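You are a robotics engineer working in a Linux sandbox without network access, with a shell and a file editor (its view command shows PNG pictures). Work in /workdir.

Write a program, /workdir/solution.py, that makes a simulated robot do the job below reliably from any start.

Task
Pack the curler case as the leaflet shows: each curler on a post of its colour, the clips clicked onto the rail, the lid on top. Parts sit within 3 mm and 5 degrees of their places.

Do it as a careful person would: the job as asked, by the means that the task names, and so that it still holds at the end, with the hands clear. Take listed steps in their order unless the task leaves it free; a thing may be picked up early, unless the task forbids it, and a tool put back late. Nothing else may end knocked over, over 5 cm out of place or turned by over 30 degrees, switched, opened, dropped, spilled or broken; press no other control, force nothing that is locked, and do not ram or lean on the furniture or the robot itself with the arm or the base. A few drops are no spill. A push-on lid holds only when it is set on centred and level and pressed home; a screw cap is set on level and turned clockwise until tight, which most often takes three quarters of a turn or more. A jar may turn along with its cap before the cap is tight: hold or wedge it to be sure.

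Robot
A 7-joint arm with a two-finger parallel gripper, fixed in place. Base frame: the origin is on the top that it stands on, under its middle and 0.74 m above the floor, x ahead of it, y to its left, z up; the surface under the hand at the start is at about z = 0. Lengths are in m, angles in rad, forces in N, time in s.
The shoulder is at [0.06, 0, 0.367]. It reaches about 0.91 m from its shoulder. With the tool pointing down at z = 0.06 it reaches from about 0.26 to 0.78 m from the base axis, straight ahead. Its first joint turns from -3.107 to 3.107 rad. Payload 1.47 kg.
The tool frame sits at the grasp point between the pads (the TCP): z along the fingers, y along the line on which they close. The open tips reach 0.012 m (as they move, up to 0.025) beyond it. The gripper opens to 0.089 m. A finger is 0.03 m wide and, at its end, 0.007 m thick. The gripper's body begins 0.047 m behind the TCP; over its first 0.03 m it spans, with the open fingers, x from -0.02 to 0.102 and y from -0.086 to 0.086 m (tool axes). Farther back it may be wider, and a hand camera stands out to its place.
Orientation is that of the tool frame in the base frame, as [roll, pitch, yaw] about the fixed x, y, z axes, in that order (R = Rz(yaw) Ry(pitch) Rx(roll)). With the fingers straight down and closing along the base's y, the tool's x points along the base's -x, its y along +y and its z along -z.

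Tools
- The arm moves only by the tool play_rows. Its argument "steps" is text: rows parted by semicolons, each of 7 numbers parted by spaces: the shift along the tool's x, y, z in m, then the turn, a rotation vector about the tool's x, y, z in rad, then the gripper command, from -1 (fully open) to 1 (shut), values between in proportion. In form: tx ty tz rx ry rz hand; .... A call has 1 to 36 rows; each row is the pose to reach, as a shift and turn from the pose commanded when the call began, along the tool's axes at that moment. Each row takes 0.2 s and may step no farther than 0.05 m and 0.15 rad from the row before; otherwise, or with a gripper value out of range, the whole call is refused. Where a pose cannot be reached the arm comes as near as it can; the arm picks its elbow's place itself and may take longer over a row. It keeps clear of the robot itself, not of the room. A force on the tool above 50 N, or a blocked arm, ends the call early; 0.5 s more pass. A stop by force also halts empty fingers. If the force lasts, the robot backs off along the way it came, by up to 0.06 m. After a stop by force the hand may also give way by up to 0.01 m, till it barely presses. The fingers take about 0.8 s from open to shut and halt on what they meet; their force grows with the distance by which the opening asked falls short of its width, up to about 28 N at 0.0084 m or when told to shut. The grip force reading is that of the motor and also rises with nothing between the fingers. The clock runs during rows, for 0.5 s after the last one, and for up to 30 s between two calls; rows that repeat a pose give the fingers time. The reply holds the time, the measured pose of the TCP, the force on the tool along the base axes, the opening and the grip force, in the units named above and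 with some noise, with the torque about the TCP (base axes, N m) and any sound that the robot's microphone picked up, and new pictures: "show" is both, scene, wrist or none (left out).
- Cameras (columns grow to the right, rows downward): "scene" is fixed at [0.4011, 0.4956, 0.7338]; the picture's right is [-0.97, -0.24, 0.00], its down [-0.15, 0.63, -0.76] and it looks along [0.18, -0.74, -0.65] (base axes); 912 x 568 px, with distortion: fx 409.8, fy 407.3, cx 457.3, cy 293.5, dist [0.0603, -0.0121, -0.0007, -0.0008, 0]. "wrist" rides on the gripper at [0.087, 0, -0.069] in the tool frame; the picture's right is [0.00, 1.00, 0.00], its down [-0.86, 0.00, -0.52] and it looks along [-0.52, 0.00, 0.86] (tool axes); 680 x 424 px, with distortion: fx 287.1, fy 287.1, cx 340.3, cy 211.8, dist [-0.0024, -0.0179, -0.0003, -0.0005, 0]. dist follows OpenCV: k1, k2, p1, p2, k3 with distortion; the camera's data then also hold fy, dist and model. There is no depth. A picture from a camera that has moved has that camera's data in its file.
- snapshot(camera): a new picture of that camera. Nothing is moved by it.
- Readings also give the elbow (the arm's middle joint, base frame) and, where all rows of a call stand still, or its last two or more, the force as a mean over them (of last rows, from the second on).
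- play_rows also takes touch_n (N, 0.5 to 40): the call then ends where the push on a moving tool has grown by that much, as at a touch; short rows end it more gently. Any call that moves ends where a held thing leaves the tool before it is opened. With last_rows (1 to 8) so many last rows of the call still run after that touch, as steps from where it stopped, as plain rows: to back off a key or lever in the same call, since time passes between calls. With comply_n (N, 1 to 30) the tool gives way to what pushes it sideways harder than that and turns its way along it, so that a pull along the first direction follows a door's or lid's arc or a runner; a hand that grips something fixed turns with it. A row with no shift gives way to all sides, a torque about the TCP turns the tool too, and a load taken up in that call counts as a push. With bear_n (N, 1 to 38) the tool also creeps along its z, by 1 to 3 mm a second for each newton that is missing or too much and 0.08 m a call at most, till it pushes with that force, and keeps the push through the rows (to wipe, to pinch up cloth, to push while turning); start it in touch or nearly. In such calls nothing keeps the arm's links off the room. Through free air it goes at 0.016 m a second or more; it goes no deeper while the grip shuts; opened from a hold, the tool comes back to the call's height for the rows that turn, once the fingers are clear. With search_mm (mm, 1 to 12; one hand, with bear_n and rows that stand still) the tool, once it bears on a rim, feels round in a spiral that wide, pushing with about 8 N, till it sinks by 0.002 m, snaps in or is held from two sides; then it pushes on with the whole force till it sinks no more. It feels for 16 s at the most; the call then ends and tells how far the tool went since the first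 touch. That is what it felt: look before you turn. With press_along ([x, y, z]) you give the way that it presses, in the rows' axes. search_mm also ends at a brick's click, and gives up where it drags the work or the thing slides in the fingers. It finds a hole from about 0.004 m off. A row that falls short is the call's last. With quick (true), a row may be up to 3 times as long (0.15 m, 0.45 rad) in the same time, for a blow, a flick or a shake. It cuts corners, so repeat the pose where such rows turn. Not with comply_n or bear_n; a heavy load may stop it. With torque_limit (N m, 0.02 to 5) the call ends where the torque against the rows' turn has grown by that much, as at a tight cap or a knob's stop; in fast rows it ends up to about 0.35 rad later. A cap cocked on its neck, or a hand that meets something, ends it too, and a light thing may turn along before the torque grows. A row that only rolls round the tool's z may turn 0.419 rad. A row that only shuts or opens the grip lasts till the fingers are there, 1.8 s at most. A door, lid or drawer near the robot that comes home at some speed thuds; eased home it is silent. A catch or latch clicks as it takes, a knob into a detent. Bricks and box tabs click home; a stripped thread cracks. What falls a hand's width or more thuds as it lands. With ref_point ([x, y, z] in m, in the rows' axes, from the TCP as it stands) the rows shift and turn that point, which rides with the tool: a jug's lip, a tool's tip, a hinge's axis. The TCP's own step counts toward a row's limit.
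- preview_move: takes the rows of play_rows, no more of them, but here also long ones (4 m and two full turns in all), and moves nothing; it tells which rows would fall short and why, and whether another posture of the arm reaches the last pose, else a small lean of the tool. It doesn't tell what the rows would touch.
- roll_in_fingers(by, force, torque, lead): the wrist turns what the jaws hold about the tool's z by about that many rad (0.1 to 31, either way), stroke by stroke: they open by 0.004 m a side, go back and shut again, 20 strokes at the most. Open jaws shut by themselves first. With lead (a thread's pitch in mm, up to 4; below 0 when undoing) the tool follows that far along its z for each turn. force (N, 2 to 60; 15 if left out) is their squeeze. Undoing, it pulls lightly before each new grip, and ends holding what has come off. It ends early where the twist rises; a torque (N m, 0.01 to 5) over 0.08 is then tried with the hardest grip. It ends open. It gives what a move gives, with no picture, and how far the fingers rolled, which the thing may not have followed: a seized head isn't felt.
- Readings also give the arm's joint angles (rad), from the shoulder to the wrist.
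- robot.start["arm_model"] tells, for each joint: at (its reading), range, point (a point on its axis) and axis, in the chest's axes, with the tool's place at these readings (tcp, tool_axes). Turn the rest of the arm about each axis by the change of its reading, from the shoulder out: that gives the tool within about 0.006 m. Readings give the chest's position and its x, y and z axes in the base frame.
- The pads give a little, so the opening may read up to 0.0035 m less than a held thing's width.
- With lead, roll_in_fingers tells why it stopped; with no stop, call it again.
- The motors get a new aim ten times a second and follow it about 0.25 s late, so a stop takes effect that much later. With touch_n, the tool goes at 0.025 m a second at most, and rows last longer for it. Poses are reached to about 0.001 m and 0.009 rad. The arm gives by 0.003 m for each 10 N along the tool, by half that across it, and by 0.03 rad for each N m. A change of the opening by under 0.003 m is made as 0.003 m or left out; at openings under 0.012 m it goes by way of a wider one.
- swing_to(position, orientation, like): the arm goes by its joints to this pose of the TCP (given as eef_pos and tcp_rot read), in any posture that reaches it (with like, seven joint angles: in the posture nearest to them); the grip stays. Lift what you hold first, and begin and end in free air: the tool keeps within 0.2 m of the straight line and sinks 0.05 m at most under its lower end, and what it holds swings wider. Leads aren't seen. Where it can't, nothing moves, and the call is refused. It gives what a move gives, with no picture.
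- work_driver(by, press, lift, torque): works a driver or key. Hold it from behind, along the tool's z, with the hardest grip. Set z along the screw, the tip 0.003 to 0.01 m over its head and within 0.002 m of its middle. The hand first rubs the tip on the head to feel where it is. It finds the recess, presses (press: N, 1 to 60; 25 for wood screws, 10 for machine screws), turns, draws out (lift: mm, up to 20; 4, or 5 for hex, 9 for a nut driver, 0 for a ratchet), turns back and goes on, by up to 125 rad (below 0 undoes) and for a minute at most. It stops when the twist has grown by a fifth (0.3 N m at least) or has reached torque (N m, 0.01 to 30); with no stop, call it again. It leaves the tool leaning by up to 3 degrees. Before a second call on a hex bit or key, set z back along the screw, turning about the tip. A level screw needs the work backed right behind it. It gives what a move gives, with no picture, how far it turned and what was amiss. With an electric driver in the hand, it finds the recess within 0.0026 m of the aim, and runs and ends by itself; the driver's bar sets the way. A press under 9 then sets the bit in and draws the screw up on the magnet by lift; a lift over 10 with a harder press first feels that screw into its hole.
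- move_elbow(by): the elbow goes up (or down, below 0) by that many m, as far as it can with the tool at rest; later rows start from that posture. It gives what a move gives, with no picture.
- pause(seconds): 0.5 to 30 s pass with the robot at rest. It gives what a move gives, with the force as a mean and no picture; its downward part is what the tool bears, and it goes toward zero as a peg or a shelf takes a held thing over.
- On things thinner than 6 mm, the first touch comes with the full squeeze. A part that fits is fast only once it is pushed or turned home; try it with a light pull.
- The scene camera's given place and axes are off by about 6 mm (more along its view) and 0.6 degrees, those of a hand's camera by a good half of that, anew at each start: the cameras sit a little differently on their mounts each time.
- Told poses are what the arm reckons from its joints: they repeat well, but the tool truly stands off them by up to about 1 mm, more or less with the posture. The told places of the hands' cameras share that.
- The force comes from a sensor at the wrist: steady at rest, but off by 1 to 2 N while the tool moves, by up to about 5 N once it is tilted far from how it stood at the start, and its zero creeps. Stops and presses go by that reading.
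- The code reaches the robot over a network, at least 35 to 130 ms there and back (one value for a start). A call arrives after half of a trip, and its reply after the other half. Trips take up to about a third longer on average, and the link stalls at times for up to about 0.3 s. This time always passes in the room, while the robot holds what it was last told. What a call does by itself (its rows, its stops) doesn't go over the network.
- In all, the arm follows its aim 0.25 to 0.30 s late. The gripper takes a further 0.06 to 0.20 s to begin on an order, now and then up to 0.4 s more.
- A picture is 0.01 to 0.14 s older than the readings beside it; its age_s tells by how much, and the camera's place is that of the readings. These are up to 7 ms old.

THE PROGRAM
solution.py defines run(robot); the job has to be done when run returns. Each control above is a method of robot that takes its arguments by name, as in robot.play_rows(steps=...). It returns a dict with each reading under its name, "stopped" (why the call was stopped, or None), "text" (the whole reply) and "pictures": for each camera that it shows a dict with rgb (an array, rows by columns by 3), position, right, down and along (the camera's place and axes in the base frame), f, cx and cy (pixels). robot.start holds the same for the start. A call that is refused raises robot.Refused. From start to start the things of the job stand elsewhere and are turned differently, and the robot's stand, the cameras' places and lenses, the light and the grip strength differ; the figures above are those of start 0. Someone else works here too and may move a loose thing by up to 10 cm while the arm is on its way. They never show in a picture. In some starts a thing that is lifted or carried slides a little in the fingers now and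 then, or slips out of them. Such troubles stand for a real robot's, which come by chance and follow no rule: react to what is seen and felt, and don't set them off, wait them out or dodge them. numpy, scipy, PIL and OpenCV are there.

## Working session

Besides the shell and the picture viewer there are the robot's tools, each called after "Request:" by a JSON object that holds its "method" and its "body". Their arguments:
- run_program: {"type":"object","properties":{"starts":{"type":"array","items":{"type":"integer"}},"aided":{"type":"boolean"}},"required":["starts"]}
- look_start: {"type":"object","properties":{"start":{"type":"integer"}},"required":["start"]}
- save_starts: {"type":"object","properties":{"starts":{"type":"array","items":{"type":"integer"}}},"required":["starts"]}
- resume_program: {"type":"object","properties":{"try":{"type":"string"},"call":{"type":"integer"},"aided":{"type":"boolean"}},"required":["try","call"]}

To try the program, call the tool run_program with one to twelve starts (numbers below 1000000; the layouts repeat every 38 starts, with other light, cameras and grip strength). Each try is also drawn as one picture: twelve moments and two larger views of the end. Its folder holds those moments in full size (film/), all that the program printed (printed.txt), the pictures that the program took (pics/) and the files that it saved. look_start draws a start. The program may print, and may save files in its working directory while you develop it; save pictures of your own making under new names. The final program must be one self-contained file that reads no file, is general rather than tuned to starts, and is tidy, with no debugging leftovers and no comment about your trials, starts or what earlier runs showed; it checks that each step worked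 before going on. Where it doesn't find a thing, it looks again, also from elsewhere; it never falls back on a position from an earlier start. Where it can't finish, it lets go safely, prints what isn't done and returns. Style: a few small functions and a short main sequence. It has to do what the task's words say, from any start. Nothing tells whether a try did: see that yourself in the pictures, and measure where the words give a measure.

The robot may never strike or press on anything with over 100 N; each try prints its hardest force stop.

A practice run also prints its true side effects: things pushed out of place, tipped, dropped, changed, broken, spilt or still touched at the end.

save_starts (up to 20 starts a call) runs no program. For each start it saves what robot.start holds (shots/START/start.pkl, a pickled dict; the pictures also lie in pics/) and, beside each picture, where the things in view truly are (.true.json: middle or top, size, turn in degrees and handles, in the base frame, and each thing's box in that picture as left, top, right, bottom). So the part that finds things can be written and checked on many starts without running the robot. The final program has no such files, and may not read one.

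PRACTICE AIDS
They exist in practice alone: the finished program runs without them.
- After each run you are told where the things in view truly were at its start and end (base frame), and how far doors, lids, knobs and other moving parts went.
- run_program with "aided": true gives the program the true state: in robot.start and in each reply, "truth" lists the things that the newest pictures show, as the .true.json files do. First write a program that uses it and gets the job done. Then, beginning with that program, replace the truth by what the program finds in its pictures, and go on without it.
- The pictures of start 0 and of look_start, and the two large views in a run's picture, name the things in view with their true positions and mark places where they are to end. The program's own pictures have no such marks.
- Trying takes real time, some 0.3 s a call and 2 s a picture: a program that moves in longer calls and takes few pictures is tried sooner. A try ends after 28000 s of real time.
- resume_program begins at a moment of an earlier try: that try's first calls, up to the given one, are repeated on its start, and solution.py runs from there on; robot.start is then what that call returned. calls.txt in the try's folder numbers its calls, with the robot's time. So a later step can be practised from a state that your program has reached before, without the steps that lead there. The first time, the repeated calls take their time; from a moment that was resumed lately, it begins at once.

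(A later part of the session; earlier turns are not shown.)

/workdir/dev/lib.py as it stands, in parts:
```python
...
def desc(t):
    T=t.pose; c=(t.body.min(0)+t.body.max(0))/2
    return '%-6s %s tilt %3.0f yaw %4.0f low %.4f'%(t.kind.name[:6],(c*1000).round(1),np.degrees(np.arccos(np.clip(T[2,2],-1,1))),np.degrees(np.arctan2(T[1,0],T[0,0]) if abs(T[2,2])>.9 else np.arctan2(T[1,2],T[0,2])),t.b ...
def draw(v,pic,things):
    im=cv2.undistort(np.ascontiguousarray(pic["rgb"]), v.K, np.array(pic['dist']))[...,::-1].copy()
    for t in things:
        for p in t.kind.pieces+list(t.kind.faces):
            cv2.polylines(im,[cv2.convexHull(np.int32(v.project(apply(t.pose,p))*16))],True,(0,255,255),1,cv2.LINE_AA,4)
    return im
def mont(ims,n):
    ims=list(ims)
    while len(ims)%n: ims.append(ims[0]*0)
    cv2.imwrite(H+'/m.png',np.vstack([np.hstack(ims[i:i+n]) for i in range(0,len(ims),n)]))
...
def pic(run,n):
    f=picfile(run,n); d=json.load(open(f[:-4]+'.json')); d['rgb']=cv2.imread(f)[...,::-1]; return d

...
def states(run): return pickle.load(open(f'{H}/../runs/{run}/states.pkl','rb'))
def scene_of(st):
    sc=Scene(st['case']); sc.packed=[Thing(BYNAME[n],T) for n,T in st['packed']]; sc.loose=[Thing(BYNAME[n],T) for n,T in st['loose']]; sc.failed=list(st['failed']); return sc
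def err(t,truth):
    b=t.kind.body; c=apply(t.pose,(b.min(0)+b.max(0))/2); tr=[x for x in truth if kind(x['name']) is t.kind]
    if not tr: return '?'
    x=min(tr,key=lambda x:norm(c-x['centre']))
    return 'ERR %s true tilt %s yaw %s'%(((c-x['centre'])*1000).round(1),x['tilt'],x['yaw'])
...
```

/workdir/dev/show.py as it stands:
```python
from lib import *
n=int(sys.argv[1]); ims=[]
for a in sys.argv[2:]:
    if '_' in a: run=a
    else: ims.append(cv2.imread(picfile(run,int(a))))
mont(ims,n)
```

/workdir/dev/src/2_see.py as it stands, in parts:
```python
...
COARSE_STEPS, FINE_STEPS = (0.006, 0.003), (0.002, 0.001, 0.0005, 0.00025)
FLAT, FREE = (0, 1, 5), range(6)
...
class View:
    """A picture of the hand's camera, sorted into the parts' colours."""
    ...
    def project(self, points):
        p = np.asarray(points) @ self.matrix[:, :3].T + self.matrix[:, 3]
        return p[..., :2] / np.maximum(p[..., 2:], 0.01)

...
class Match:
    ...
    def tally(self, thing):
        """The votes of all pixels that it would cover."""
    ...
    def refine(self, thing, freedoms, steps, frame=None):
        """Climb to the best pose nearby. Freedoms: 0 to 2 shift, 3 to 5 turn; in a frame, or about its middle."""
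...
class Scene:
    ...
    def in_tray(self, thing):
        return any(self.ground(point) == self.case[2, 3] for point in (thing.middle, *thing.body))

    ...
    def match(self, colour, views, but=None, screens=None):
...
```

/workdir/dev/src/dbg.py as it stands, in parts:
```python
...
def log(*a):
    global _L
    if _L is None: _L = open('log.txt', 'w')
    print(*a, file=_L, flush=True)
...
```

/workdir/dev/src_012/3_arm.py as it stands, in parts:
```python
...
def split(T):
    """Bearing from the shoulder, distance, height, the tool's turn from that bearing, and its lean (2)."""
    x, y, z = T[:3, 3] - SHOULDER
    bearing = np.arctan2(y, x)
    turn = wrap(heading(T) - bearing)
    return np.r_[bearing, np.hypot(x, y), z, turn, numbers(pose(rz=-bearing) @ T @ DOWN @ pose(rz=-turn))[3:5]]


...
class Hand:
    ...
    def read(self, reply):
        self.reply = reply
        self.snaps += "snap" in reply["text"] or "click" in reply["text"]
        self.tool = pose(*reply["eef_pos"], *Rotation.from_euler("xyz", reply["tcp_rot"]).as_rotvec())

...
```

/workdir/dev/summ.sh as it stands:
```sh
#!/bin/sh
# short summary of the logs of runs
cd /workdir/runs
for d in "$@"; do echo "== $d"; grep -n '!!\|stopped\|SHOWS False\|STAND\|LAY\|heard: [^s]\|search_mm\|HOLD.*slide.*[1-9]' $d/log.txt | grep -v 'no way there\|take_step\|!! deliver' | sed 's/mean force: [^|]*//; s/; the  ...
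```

Request:
{"method": "run_program", "body": {"starts": [19,20,21,22], "aided": true}}

```text
start 19: the program ran to its end; ended at 1676 s after 873 calls; force stops 0; side effects: curler small3 on the floor; picture: runs/016_start19/film.png
truly, at the start (base frame, m): large purple curler middle [0.339, 0.114, 0.045], turned 135.0 degrees; large purple curler middle [0.384, -0.033, 0.045], turned 135.0 degrees; large purple curler middle [0.285, -0.036, 0.045], turned 135.0 degrees; medium teal curler middle [0.435, 0.018, 0.045], turned 135.0 degrees; medium teal curler middle [0.288, 0.063, 0.045], turned 135.0 degrees; medium teal curler middle [0.333, -0.084, 0.045], turned 135.0 degrees; small orange curler middle [0.387, 0.066, 0.045], turned 135.0 degrees; small orange curler middle [0.336, 0.015, 0.045], turned 135.0 degrees; small orange curler middle [0.237, 0.012, 0.045], turned 135.0 degrees; curler case lid middle [0.614, -0.373, 0.06], turned 135.0 degrees; pink curler clip middle [0.778, -0.311, 0.031], turned 135.0 degrees; pink curler clip middle [0.737, -0.27, 0.031], turned 135.0 degrees; pink curler clip middle [0.696, -0.229, 0.031], turned 135.0 degrees; pink curler clip middle [0.655, -0.188, 0.031], turned 135.0 degrees; curler case middle [0.474, -0.17, 0.051], turned 135.0 degrees; roller case work board middle [0.474, -0.17, 0.009], turned 135.0 degrees
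truly, at the end (base frame, m): large purple curler middle [0.488, -0.251, 0.079], turned 136.0 degrees; large purple curler middle [0.452, -0.216, 0.079], turned 64.0 degrees; large purple curler middle [0.417, -0.181, 0.079], turned -164.0 degrees; medium teal curler middle [0.523, -0.216, 0.079], turned -75.0 degrees; medium teal curler middle [0.452, -0.146, 0.079], turned -149.0 degrees; medium teal curler middle [0.487, -0.181, 0.079], turned -168.0 degrees; small orange curler middle [0.555, -0.183, 0.079], turned 15.0 degrees; small orange curler middle [0.52, -0.148, 0.079], turned 30.0 degrees; small orange curler middle [0.898, -0.138, -0.728], turned -51.0 degrees; curler case lid middle [0.614, -0.373, 0.06], turned 135.0 degrees; pink curler clip middle [0.778, -0.311, 0.031], turned 135.0 degrees; pink curler clip middle [0.737, -0.27, 0.031], turned 135.0 degrees; pink curler clip middle [0.696, -0.229, 0.031], turned 135.0 degrees; pink curler clip middle [0.655, -0.188, 0.031], turned 135.0 degrees; curler case middle [0.474, -0.17, 0.051], turned 135.0 degrees; roller case work board middle [0.474, -0.17, 0.009], turned 135.0 degrees
Looking again: the purple curler is no longer where it was
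Looking again: the purple curler is no longer where it was
Looking again: injected drop
Looking again: injected drop
Looking again: no orange curler is to be seen
Looking again: no orange curler is to be seen
Looking again: no orange curler is to be seen
Looking again: no orange curler is to be seen
Looking again: no orange curler is to be seen
Looking again: no orange curler is to be seen
Looking again: no orange curler is to be seen
Looking again: no orange curler is to be seen
Looking again: no orange curler is to be seen
Not packed: orange curler, clip, clip, clip, clip, lid

start 20: the program ran to its end; ended at 1390 s after 699 calls; force stops 0; side effects: none; picture: runs/016_start20/film.png
truly, at the start (base frame, m): large purple curler middle [0.339, 0.114, 0.045], turned 135.0 degrees; large purple curler middle [0.384, -0.033, 0.045], turned 135.0 degrees; large purple curler middle [0.285, -0.036, 0.045], turned 135.0 degrees; medium teal curler middle [0.435, 0.018, 0.045], turned 135.0 degrees; medium teal curler middle [0.288, 0.063, 0.045], turned 135.0 degrees; medium teal curler middle [0.333, -0.084, 0.045], turned 135.0 degrees; small orange curler middle [0.387, 0.066, 0.045], turned 135.0 degrees; small orange curler middle [0.336, 0.015, 0.045], turned 135.0 degrees; small orange curler middle [0.237, 0.012, 0.045], turned 135.0 degrees; curler case lid middle [0.614, -0.373, 0.06], turned 135.0 degrees; pink curler clip middle [0.778, -0.311, 0.031], turned 135.0 degrees; pink curler clip middle [0.737, -0.27, 0.031], turned 135.0 degrees; pink curler clip middle [0.696, -0.229, 0.031], turned 135.0 degrees; pink curler clip middle [0.655, -0.188, 0.031], turned 135.0 degrees; curler case middle [0.474, -0.17, 0.051],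 turned 135.0 degrees; roller case work board middle [0.474, -0.17, 0.009], turned 135.0 degrees
truly, at the end (base frame, m): large purple curler middle [0.451, -0.216, 0.079], turned 96.0 degrees; large purple curler middle [0.487, -0.251, 0.079], turned 41.0 degrees; medium teal curler middle [0.522, -0.216, 0.079], turned -145.0 degrees; medium teal curler middle [0.451, -0.145, 0.079], turned 152.0 degrees; medium teal curler middle [0.674, -0.266, 0.045], turned 128.0 degrees; small orange curler middle [0.402, -0.015, 0.024], turned 52.0 degrees; small orange curler middle [0.555, -0.184, 0.079], turned -169.0 degrees; small orange curler middle [0.52, -0.149, 0.079], turned -179.0 degrees; curler case lid middle [0.614, -0.373, 0.06], turned 135.0 degrees; pink curler clip middle [0.778, -0.311, 0.031], turned 135.0 degrees; pink curler clip middle [0.737, -0.27, 0.031], turned 135.0 degrees; pink curler clip middle [0.492, -0.093, 0.061], turned 79.0 degrees; curler case middle [0.473, -0.169, 0.051], turned 135.0 degrees; roller case work board middle [0.474, -0.17, 0.009], turned 135.0 degrees; roller case leaflet middle [0.217, -0.37, 0.133], turned 126.0 degrees
Looking again: injected drop
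Looking again: injected drop
Looking again: injected drop
Looking again: injected drop
Looking again: the clip is no longer where it was
Looking again: the clip is no longer where it was
Looking again: injected drop
Looking again: the clip cannot be gripped where it lies
Looking again: the clip cannot be gripped where it lies
Looking again: the clip cannot be gripped where it lies
Looking again: the clip cannot be gripped where it lies
Not packed: teal curler, orange curler, clip, clip, clip, lid

start 21: the program ran to its end; ended at 993 s after 501 calls; force stops 0; side effects: none; picture: runs/016_start21/film.png
truly, at the start (base frame, m): large purple curler middle [0.339, 0.114, 0.045], turned 135.0 degrees; large purple curler middle [0.384, -0.033, 0.045], turned 135.0 degrees; large purple curler middle [0.285, -0.036, 0.045], turned 135.0 degrees; medium teal curler middle [0.435, 0.018, 0.045], turned 135.0 degrees; medium teal curler middle [0.288, 0.063, 0.045], turned 135.0 degrees; medium teal curler middle [0.333, -0.084, 0.045], turned 135.0 degrees; small orange curler middle [0.387, 0.066, 0.045], turned 135.0 degrees; small orange curler middle [0.336, 0.015, 0.045], turned 135.0 degrees; small orange curler middle [0.237, 0.012, 0.045], turned 135.0 degrees; curler case lid middle [0.614, -0.373, 0.06], turned 135.0 degrees; pink curler clip middle [0.778, -0.311, 0.031], turned 135.0 degrees; pink curler clip middle [0.737, -0.27, 0.031], turned 135.0 degrees; pink curler clip middle [0.696, -0.229, 0.031], turned 135.0 degrees; pink curler clip middle [0.655, -0.188, 0.031], turned 135.0 degrees
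truly, at the end (base frame, m): large purple curler middle [0.452, -0.216, 0.079], turned 56.0 degrees; large purple curler middle [0.487, -0.252, 0.079], turned 52.0 degrees; large purple curler middle [0.417, -0.181, 0.079], turned 104.0 degrees; medium teal curler middle [0.523, -0.216, 0.079], turned 93.0 degrees; medium teal curler middle [0.452, -0.146, 0.079], turned 146.0 degrees; medium teal curler middle [0.487, -0.181, 0.079], turned 5.0 degrees; small orange curler middle [0.555, -0.184, 0.079], turned -25.0 degrees; small orange curler middle [0.52, -0.148, 0.079], turned 177.0 degrees; small orange curler middle [0.485, -0.113, 0.079], turned 175.0 degrees; curler case lid middle [0.614, -0.373, 0.06], turned 135.0 degrees; pink curler clip middle [0.778, -0.311, 0.031], turned 135.0 degrees; pink curler clip middle [0.484, -0.146, 0.059], turned -1.0 degrees; pink curler clip middle [0.384, -0.152, 0.074], turned 135.0 degrees; pink curler clip middle [0.28, -0.003, 0.024], turned -126.0 degrees; curler case middle [0.474, -0.17, 0.051], turned 135.0 degrees; roller case work board middle [0.474, -0.17, 0.009], turned 135.0 degrees
Looking again: injected drop
Looking again: injected drop
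Looking again: the clip cannot be gripped where it lies
Looking again: the clip cannot be gripped where it lies
Looking again: the clip cannot be gripped where it lies
Looking again: the clip cannot be gripped where it lies
Looking again: the clip cannot be gripped where it lies
Looking again: the clip cannot be gripped where it lies
Looking again: the clip cannot be gripped where it lies
Not packed: clip, clip, clip, lid

start 22: the program ran to its end; ended at 1641 s after 869 calls; force stops 0; side effects: none; picture: runs/016_start22/film.png
truly, at the start (base frame, m): large purple curler middle [0.339, 0.114, 0.045], turned 135.0 degrees; large purple curler middle [0.384, -0.033, 0.045], turned 135.0 degrees; large purple curler middle [0.285, -0.036, 0.045], turned 135.0 degrees; medium teal curler middle [0.435, 0.018, 0.045], turned 135.0 degrees; medium teal curler middle [0.288, 0.063, 0.045], turned 135.0 degrees; medium teal curler middle [0.333, -0.084, 0.045], turned 135.0 degrees; small orange curler middle [0.387, 0.066, 0.045], turned 135.0 degrees; small orange curler middle [0.336, 0.015, 0.045], turned 135.0 degrees; small orange curler middle [0.237, 0.012, 0.045], turned 135.0 degrees; curler case lid middle [0.614, -0.373, 0.06], turned 135.0 degrees; pink curler clip middle [0.778, -0.311, 0.031], turned 135.0 degrees; pink curler clip middle [0.737, -0.27, 0.031], turned 135.0 degrees; pink curler clip middle [0.696, -0.229, 0.031], turned 135.0 degrees; pink curler clip middle [0.655, -0.188, 0.031], turned 135.0 degrees; curler case middle [0.474, -0.17, 0.051], turned 135.0 degrees; roller case leaflet middle [0.216, -0.376, 0.133], turned 127.0 degrees
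truly, at the end (base frame, m): large purple curler middle [0.416, -0.181, 0.079], turned 112.0 degrees; large purple curler middle [0.487, -0.251, 0.079], turned 36.0 degrees; large purple curler middle [0.451, -0.216, 0.079], turned 102.0 degrees; medium teal curler middle [0.522, -0.216, 0.079], turned 80.0 degrees; medium teal curler middle [0.451, -0.145, 0.079], turned -168.0 degrees; medium teal curler middle [0.487, -0.181, 0.079], turned -170.0 degrees; small orange curler middle [0.555, -0.183, 0.079], turned 1.0 degrees; small orange curler middle [0.52, -0.149, 0.079], turned -1.0 degrees; small orange curler middle [0.484, -0.113, 0.079], turned 174.0 degrees; curler case lid middle [0.543, -0.243, 0.1], turned -134.0 degrees; pink curler clip middle [0.455, -0.08, 0.074], turned -45.0 degrees; pink curler clip middle [0.431, -0.104, 0.074], turned -46.0 degrees; pink curler clip middle [0.383, -0.152, 0.074], turned 135.0 degrees; pink curler clip middle [0.407, -0.128, 0.074], turned 135.0 degrees; curler case middle [0.473, -0.17, 0.051], turned 135.0 degrees; roller case work board middle [0.474, -0.17, 0.009], turned 135.0 degrees
Looking again: injected drop
Looking again: injected drop
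Looking again: injected drop
Looking again: no teal curler is to be seen
Looking again: no teal curler is to be seen
Looking again: no teal curler is to be seen
Looking again: no teal curler is to be seen
Looking again: no teal curler is to be seen
Looking again: no teal curler is to be seen
Looking again: no teal curler is to be seen
Not packed: teal curler, orange curler, lid
```

```bash
cd /workdir/dev; ./summ.sh 016_start19 016_start20 016_start21 016_start22 | grep -v 'pick_up\|choose_move' | cut -c1-150
```

```text
== 016_start19
135:!! recheck Trouble: the purple curler is no longer where it was
230:!! recheck Trouble: the purple curler is no longer where it was
331:    c209 t427 r3  [352.  -92.  186.3] F [0.4, -0.1, -0.8] gap 0.0444 heard: thud
333:!! INJECTED drop of purple curler at 0.00 of the way
402:     [314.   6.  48.] hd 95 p -29 r -15 -> [521. -17.  54.] hd -120 p 60 r 0 STAND
564:    c363 t736 r1  [ 562.5 -180.4  186.6] F [-0.2, 0.0, -0.5] gap 0.0 | heard: thud
565:!! INJECTED drop of orange curler at 0.92 of the way
639:     [439. 115.  43.] hd 43 p -45 r 0 -> [393.   3.  69.] hd -105 p 45 r 0 STAND
705:     [365.  65.  43.] hd 65 p -45 r 0 -> [393.   3.  58.] hd -105 p 45 r 0 STAND
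== 016_start20
219:    c162 t328 r3  [457.8 -12.5 188. ] F [-0.7, -0.4, -0.2] gap 0.0392 heard: thud
221:!! INJECTED drop of teal curler at 0.00 of the way
364:!! INJECTED drop of orange curler at 0.63 of the way
463:     [578. -71.  43.] hd -147 p 45 r 0 -> [403.  -0.  58.] hd 45 p -45 r 0 STAND
571:!! INJECTED drop of clip at 0.56 of the way
610:     [ 489. -180.  107.] hd 90 p 0 r 0 -> [ 676. -264.   73.] hd -150 p 0 r 0 STAND
650:     [ 486. -110.  107.] hd 75 p -6 r 0 -> [392. -14.  73.] hd 0 p -6 r 0 STAND
664:!! INJECTED drop of orange curler at 0.53 of the way
706:     [ 483. -146.   98.] hd -2 p -8 r 0 -> [340. -67.  64.] hd 0 p -8 r 0 STAND
710:!! recheck Trouble: the clip is no longer where it was
768:     [ 487. -147.   99.] hd -3 p -16 r 0 -> [341. -62.  65.] hd 45 p -16 r 0 STAND
772:!! recheck Trouble: the clip is no longer where it was
816:     [ 491. -147.   99.] hd -3 p -28 r 0 -> [345. -59.  65.] hd 45 p -28 r 0 STAND
828:!! INJECTED drop of clip at 0.12 of the way
== 016_start21
407:!! INJECTED drop of clip at 0.89 of the way
466:!! INJECTED drop of clip at 0.19 of the way
== 016_start22
169:!! INJECTED drop of purple curler at 0.42 of the way
255:     [388. -43.  51.] hd 12 p -15 r 0 -> [340. 107.  51.] hd -90 p -15 r 0 LAY
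299:     [339. 126.  45.] hd 90 p -45 r 0 -> [340. 120.  67.] hd -90 p 45 r 0 STAND
679:!! INJECTED drop of lid at 0.11 of the way
727:!! INJECTED drop of lid at 0.50 of the way
```

View /workdir/runs/016_start22/film.png

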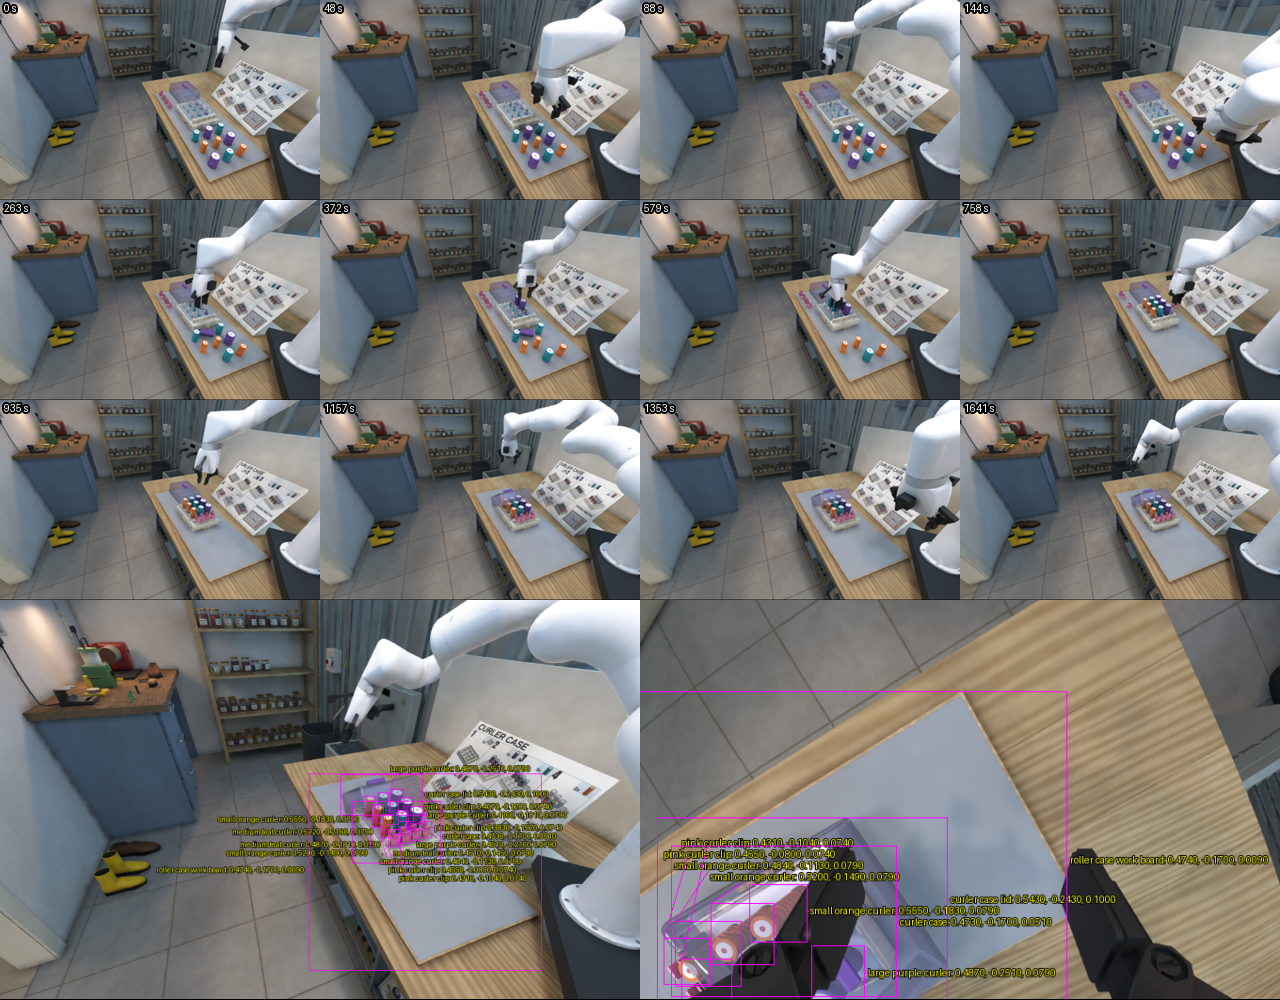

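```bash
cd /workdir/dev; sed -n '679,830p' ../runs/016_start22/log.txt | grep -v '^    c\|  look' | cut -c1-170 | head -40; python show.py 2 016_start22 117 118 119 120 121 122
```

```text
!! INJECTED drop of lid at 0.11 of the way
!! take_step Trouble: injected drop
!! call Trouble: the robot refused a move: it found no way there; nothing moved
SCAN 0s views [111, 112, 113, 114, 115, 116] missing [0, 0, 0, 0, 0] 
      lid    [ 610.7 -341.8   59.8] tilt 0.0 yaw -38.5  ERR [ 12.7 -18.8 -21.2] true tilt 12 yaw 141.0
SCAN 1s views [111, 112, 113, 114, 115, 116, 117, 118, 119] missing [0, 0, 0, 0, 0] 
      lid    [ 598.6 -324.    82.5] tilt 10.9 yaw 141.6  ERR [ 0.6 -1.   1.5] true tilt 12 yaw 141.0
MOVE 0s #13 cost 1.01 w 14 lid    [ 598.6 -324.    82.5] tilt 10.9 yaw 141.6  ERR [ 0.6 -1.   1.5] true tilt 12 yaw 141.0 
     [ 604. -333.  139.] hd -39 p -10 r -4 -> [ 473. -171.  151.] hd 135 p 0 r 0 pack
  RECHECK lid    [ 600.7 -324.5   82.5] tilt 10.9 yaw 140.6  ERR [ 2.7 -1.5  1.5] true tilt 12 yaw 141.0 shift 2.1
  RECHECK lid    [ 599.9 -324.5   82.5] tilt 10.9 yaw 140.6  ERR [ 1.9 -1.5  1.5] true tilt 12 yaw 141.0 shift 1.3
!! INJECTED drop of lid at 0.50 of the way
!! take_step Trouble: injected drop
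!! call Trouble: the robot refused a move: it found no way there; nothing moved
SCAN 0s views [122, 123, 124, 125, 126, 127] missing [0, 0, 0, 0, 0] 
      lid    [ 555.5 -256.4   92.1] tilt 9.2 yaw 46.1  ERR [ 12.5 -13.4  -7.9] true tilt 39 yaw -134.0
SCAN 1s views [122, 123, 124, 125, 126, 127, 128, 129, 130, 131, 132, 133, 134, 135] missing [0, 0, 1, 0, 0] 
      lid    [ 542.4 -245.1   99.3] tilt 37.5 yaw -44.2  ERR [-0.6 -2.1 -0.7] true tilt 39 yaw -134.0
SCAN 2s views [122, 123, 124, 125, 126, 127, 128, 129, 130, 131, 132, 133, 134, 135, 136, 137, 138] missing [0, 1, 1, 0, 0] 
      lid    [ 542.2 -243.7  100.5] tilt 39.7 yaw -43.8  ERR [-0.8 -0.7  0.5] true tilt 39 yaw -134.0
!! choose_move Trouble: no teal curler is to be seen
!! take_step Trouble: no teal curler is to be seen
!! call Trouble: the robot refused a move: it found no way there; nothing moved
SCAN 1s views [139, 140, 141, 142, 143, 144] missing [0, 1, 1, 0, 0] 
      lid    [ 553.9 -257.2   91.7] tilt 10.1 yaw 46.2  ERR [ 10.9 -14.2  -8.3] true tilt 39 yaw -134.0
```

```bash
cd /workdir/runs; python - <<'EOF'
import glob,re
for f in sorted(glob.glob('01[1-6]_*/log.txt')):
    L=open(f).read().split('\n'); moves=sum(l.startswith('MOVE') for l in L); out=[]
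    for i,l in enumerate(L):
        if l.startswith('    c') and 'held thing left' in l:
            m=[x for x in L[:i] if x.startswith('MOVE')][-1]
            out.append((re.search(r'w \d+ (\w+)',m).group(1),l.split()[2],re.search(r'row (\d+)',l).group(1),re.search(r'\[[^\]]*\]',l[l.index('r'):].split('} ')[-1]).group(0)))
    print(f[:-8],moves,out)
EOF
```

```text
011_start2 16 []
011_start4 14 []
012_start10 8 [('purple', 'r16', '13', '[ 485.5 -230.4  189.9]'), ('teal', 'r11', '5', '[511.6 -29.7 144.9]')]
012_start11 18 [('orange', 'r15', '5', '[337.2 -12.9 191.5]')]
012_start13 22 [('purple', 'r10', '8', '[387.6 -33.5 190.8]')]
012_start14 15 []
012_start7 15 []
012_start8 15 [('orange', 'r10', '10', '[389.2  66.4 192.3]')]
013_start15 13 [('purple', 'r10', '5', '[386.5 -33.  135.4]'), ('orange', 'r22', '8', '[461.1   2.9 188.7]')]
013_start16 23 []
013_start17 17 []
013_start18 22 []
015_start8 21 [('orange', 'r10', '10', '[365.3 128.  161. ]')]
016_start19 15 []
016_start20 19 []
016_start21 12 []
016_start22 18 []
```

```bash
cd /workdir/dev; for r in 016_start20 016_start21; do grep -v '^    c\|  look' ../runs/$r/log.txt | tail -9 | cut -c1-150;  grep -n '  look' ../runs/$r/log.txt | tail -1; done; grep -n 'SCAN' ../runs/016_start2[01]/log.txt | cut -c1-200 | tail -32 | awk '{print $1,$2,$4,$(NF-6)}' | tr '\n' ';'
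```

```text
SCAN 1s views [194, 195, 196, 197, 198, 199, 200, 201, 202] missing [0, 0, 0, 0, 0] 
      lid    [ 614.8 -372.2   59.8] tilt 0.0 yaw 135.2  ERR [ 0.8  0.8 -0.2] true tilt 0 yaw 135.0
      teal c [ 675.1 -265.5   45.3] tilt 0.0 yaw 159.4  ERR [1.1 0.5 0.3] true tilt 0 yaw 128.0
      clip   [ 779.  -309.7   30.8] tilt 0.0 yaw -45.7  ERR [ 1.   1.3 -0.2] true tilt 0 yaw 135.0
      clip   [492.8 -93.9  58. ] tilt 92.0 yaw 163.8  ERR [ 0.8 -0.9 -3. ] true tilt 96 yaw 79.0
      clip   [ 737.7 -268.5   30.8] tilt 0.0 yaw -46.1  ERR [ 0.7  1.5 -0.2] true tilt 0 yaw 135.0
      orange [402.5 -14.8  24.3] tilt 90.0 yaw 141.6  ERR [0.5 0.2 0.3] true tilt 90 yaw 52.0
!! choose_move Trouble: the clip cannot be gripped where it lies
!! take_step Trouble: the clip cannot be gripped where it lies
1009:  look 202
      clip   [ 778.9 -311.2   31.2] tilt 0.0 yaw 138.1  ERR [ 0.9 -0.2  0.2] true tilt 0 yaw 135.0
      clip   [ 486.7 -145.7   65.2] tilt 0.0 yaw -106.2  ERR [2.7 0.3 6.2] true tilt 90 yaw -1.0
SCAN 1s views [129, 130, 131, 132, 133, 134, 135, 136, 137] missing [0, 0, 0, 0, 0] 
      lid    [ 614.4 -375.4   60.2] tilt 0.0 yaw -45.0  ERR [ 0.4 -2.4  0.2] true tilt 0 yaw 135.0
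      clip   [280.1  -4.5  24.3] tilt 92.0 yaw 54.2  ERR [ 0.1 -1.5  0.3] true tilt 92 yaw -126.0
      clip   [ 778.7 -311.8   31.2] tilt 0.0 yaw -45.7  ERR [ 0.7 -0.8  0.2] true tilt 0 yaw 135.0
      clip   [ 485.3 -145.9   59.7] tilt 90.0 yaw 89.1  ERR [1.3 0.1 0.7] true tilt 90 yaw -1.0
!! choose_move Trouble: the clip cannot be gripped where it lies
!! take_step Trouble: the clip cannot be gripped where it lies
700:  look 137
../runs/016_start20/log.txt:685:SCAN 2s [121, 126];../runs/016_start20/log.txt:698:SCAN 1s [121, 129];../runs/016_start20/log.txt:731:SCAN 2s [131, 136];../runs/016_start20/log.txt:760:SCAN 3s [131, 145];../runs/016_start20/log.txt:795:SCAN 2s [147, 152];../runs/016_start20/log.txt:808:SCAN 1s [147, 155];../runs/016_start20/log.txt:849:SCAN 3s [158, 163];../runs/016_start20/log.txt:868:SCAN 3s [158, 169];../runs/016_start20/log.txt:897:SCAN 3s [170, 175];../runs/016_start20/log.txt:918:SCAN 3s [170, 181];../runs/016_start20/log.txt:947:SCAN 2s [182, 187];../runs/016_start20/log.txt:968:SCAN 2s [182, 193];../runs/016_start20/log.txt:997:SCAN 2s [194, 199];../runs/016_start20/log.txt:1010:SCAN 1s [194, 202];../runs/016_start21/log.txt:39:SCAN 8s [8, 13];../runs/016_start21/log.txt:112:SCAN 29s [8, 34];../runs/016_start21/log.txt:427:SCAN 1s [76, 81];../runs/016_start21/log.txt:442:SCAN 1s [76, 84];../runs/016_start21/log.txt:488:SCAN 1s [87, 92];../runs/016_start21/log.txt:499:SCAN 1s [87, 95];../runs/016_start21/log.txt:525:SCAN 1s [96, 101];../runs/016_start21/log.txt:530:SCAN 0s [96, 101];../runs/016_start21/log.txt:557:SCAN 1s [102, 107];../runs/016_start21/log.txt:562:SCAN 0s [102, 107];../runs/016_start21/log.txt:589:SCAN 1s [108, 113];../runs/016_start21/log.txt:600:SCAN 1s [108, 116];../runs/016_start21/log.txt:626:SCAN 2s [117, 122];../runs/016_start21/log.txt:631:SCAN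 0s [117, 122];../runs/016_start21/log.txt:658:SCAN 2s [123, 128];../runs/016_start21/log.txt:663:SCAN 0s [123, 128];../runs/016_start21/log.txt:690:SCAN 2s [129, 134];../runs/016_start21/log.txt:701:SCAN 1s [129, 137];
```

```bash
cd /workdir/dev; sed -n '698,712p;760,773p' ../runs/016_start20/log.txt | grep -v '^    c' | grep 'MOVE\|look\|RECH\|!!' | cut -c1-150; cat > t_r2.py <<'EOF'
from lib import *
run='016_start20'; S,T=states(run); ims=[]
for n in (130,146,156):
    st=[s for k,s in S if k=='take_step' and s['look']<n][-1]; sc=scene_of(st); th=[t for t in sc.loose if sc.in_tray(t)][0]
    p=pic(run,n); v=View(p,st['mount']); m=sc.match('pink',[v],but=th); seen=m.refine(th,FLAT,FINE_STEPS); vv=m.tally(seen)
    print(n,desc(th),err(th,T[n]),'->',desc(seen),(vv>0).mean().round(2),(vv==-1).mean().round(2),len(vv))
    im=draw(v,p,[th]); ims.append(cv2.resize(cv2.getRectSubPix(im,(200,200),tuple(map(float,v.project(th.middle)))),None,fx=2,fy=2))
mont(ims,3)
EOF
python t_r2.py
```

```text
MOVE 2s #8 cost 2.30 w 18 clip   [ 479.9 -146.3   64.8] tilt 0.0 yaw -2.2  ERR [ 0.9  0.7 -0.2] true tilt 0 yaw 176.0 
  look 130
!! recheck Trouble: the clip is no longer where it was
!! pick_up Trouble: the clip is no longer where it was
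MOVE 2s #8 cost 2.40 w 18 clip   [ 479.7 -146.6   64.8] tilt 0.0 yaw -3.3  ERR [ 0.7  0.4 -0.2] true tilt 0 yaw 176.0 
  look 146
!! recheck Trouble: the clip is no longer where it was
!! pick_up Trouble: the clip is no longer where it was
130 clip   [ 479.9 -146.3   64.8] tilt   0 yaw   -2 low 0.0463 ERR [ 0.9  0.7 -0.2] true tilt 0 yaw 176.0 -> clip   [ 473.9 -146.6   64.8] tilt   0 yaw    0 low 0.0463 0.34 0.0 2635
146 clip   [ 479.7 -146.6   64.8] tilt   0 yaw   -3 low 0.0463 ERR [ 0.7  0.4 -0.2] true tilt 0 yaw 176.0 -> clip   [ 459.2 -148.6   64.8] tilt   0 yaw   -9 low 0.0463 0.22 0.0 2595
156 clip   [ 479.3 -146.5   64.8] tilt   0 yaw   -3 low 0.0463 ERR [ 0.3  0.5 -0.2] true tilt 0 yaw 176.0 -> clip   [ 459.6 -137.    64.8] tilt   0 yaw   -3 low 0.0463 0.0 0.0 2902
```

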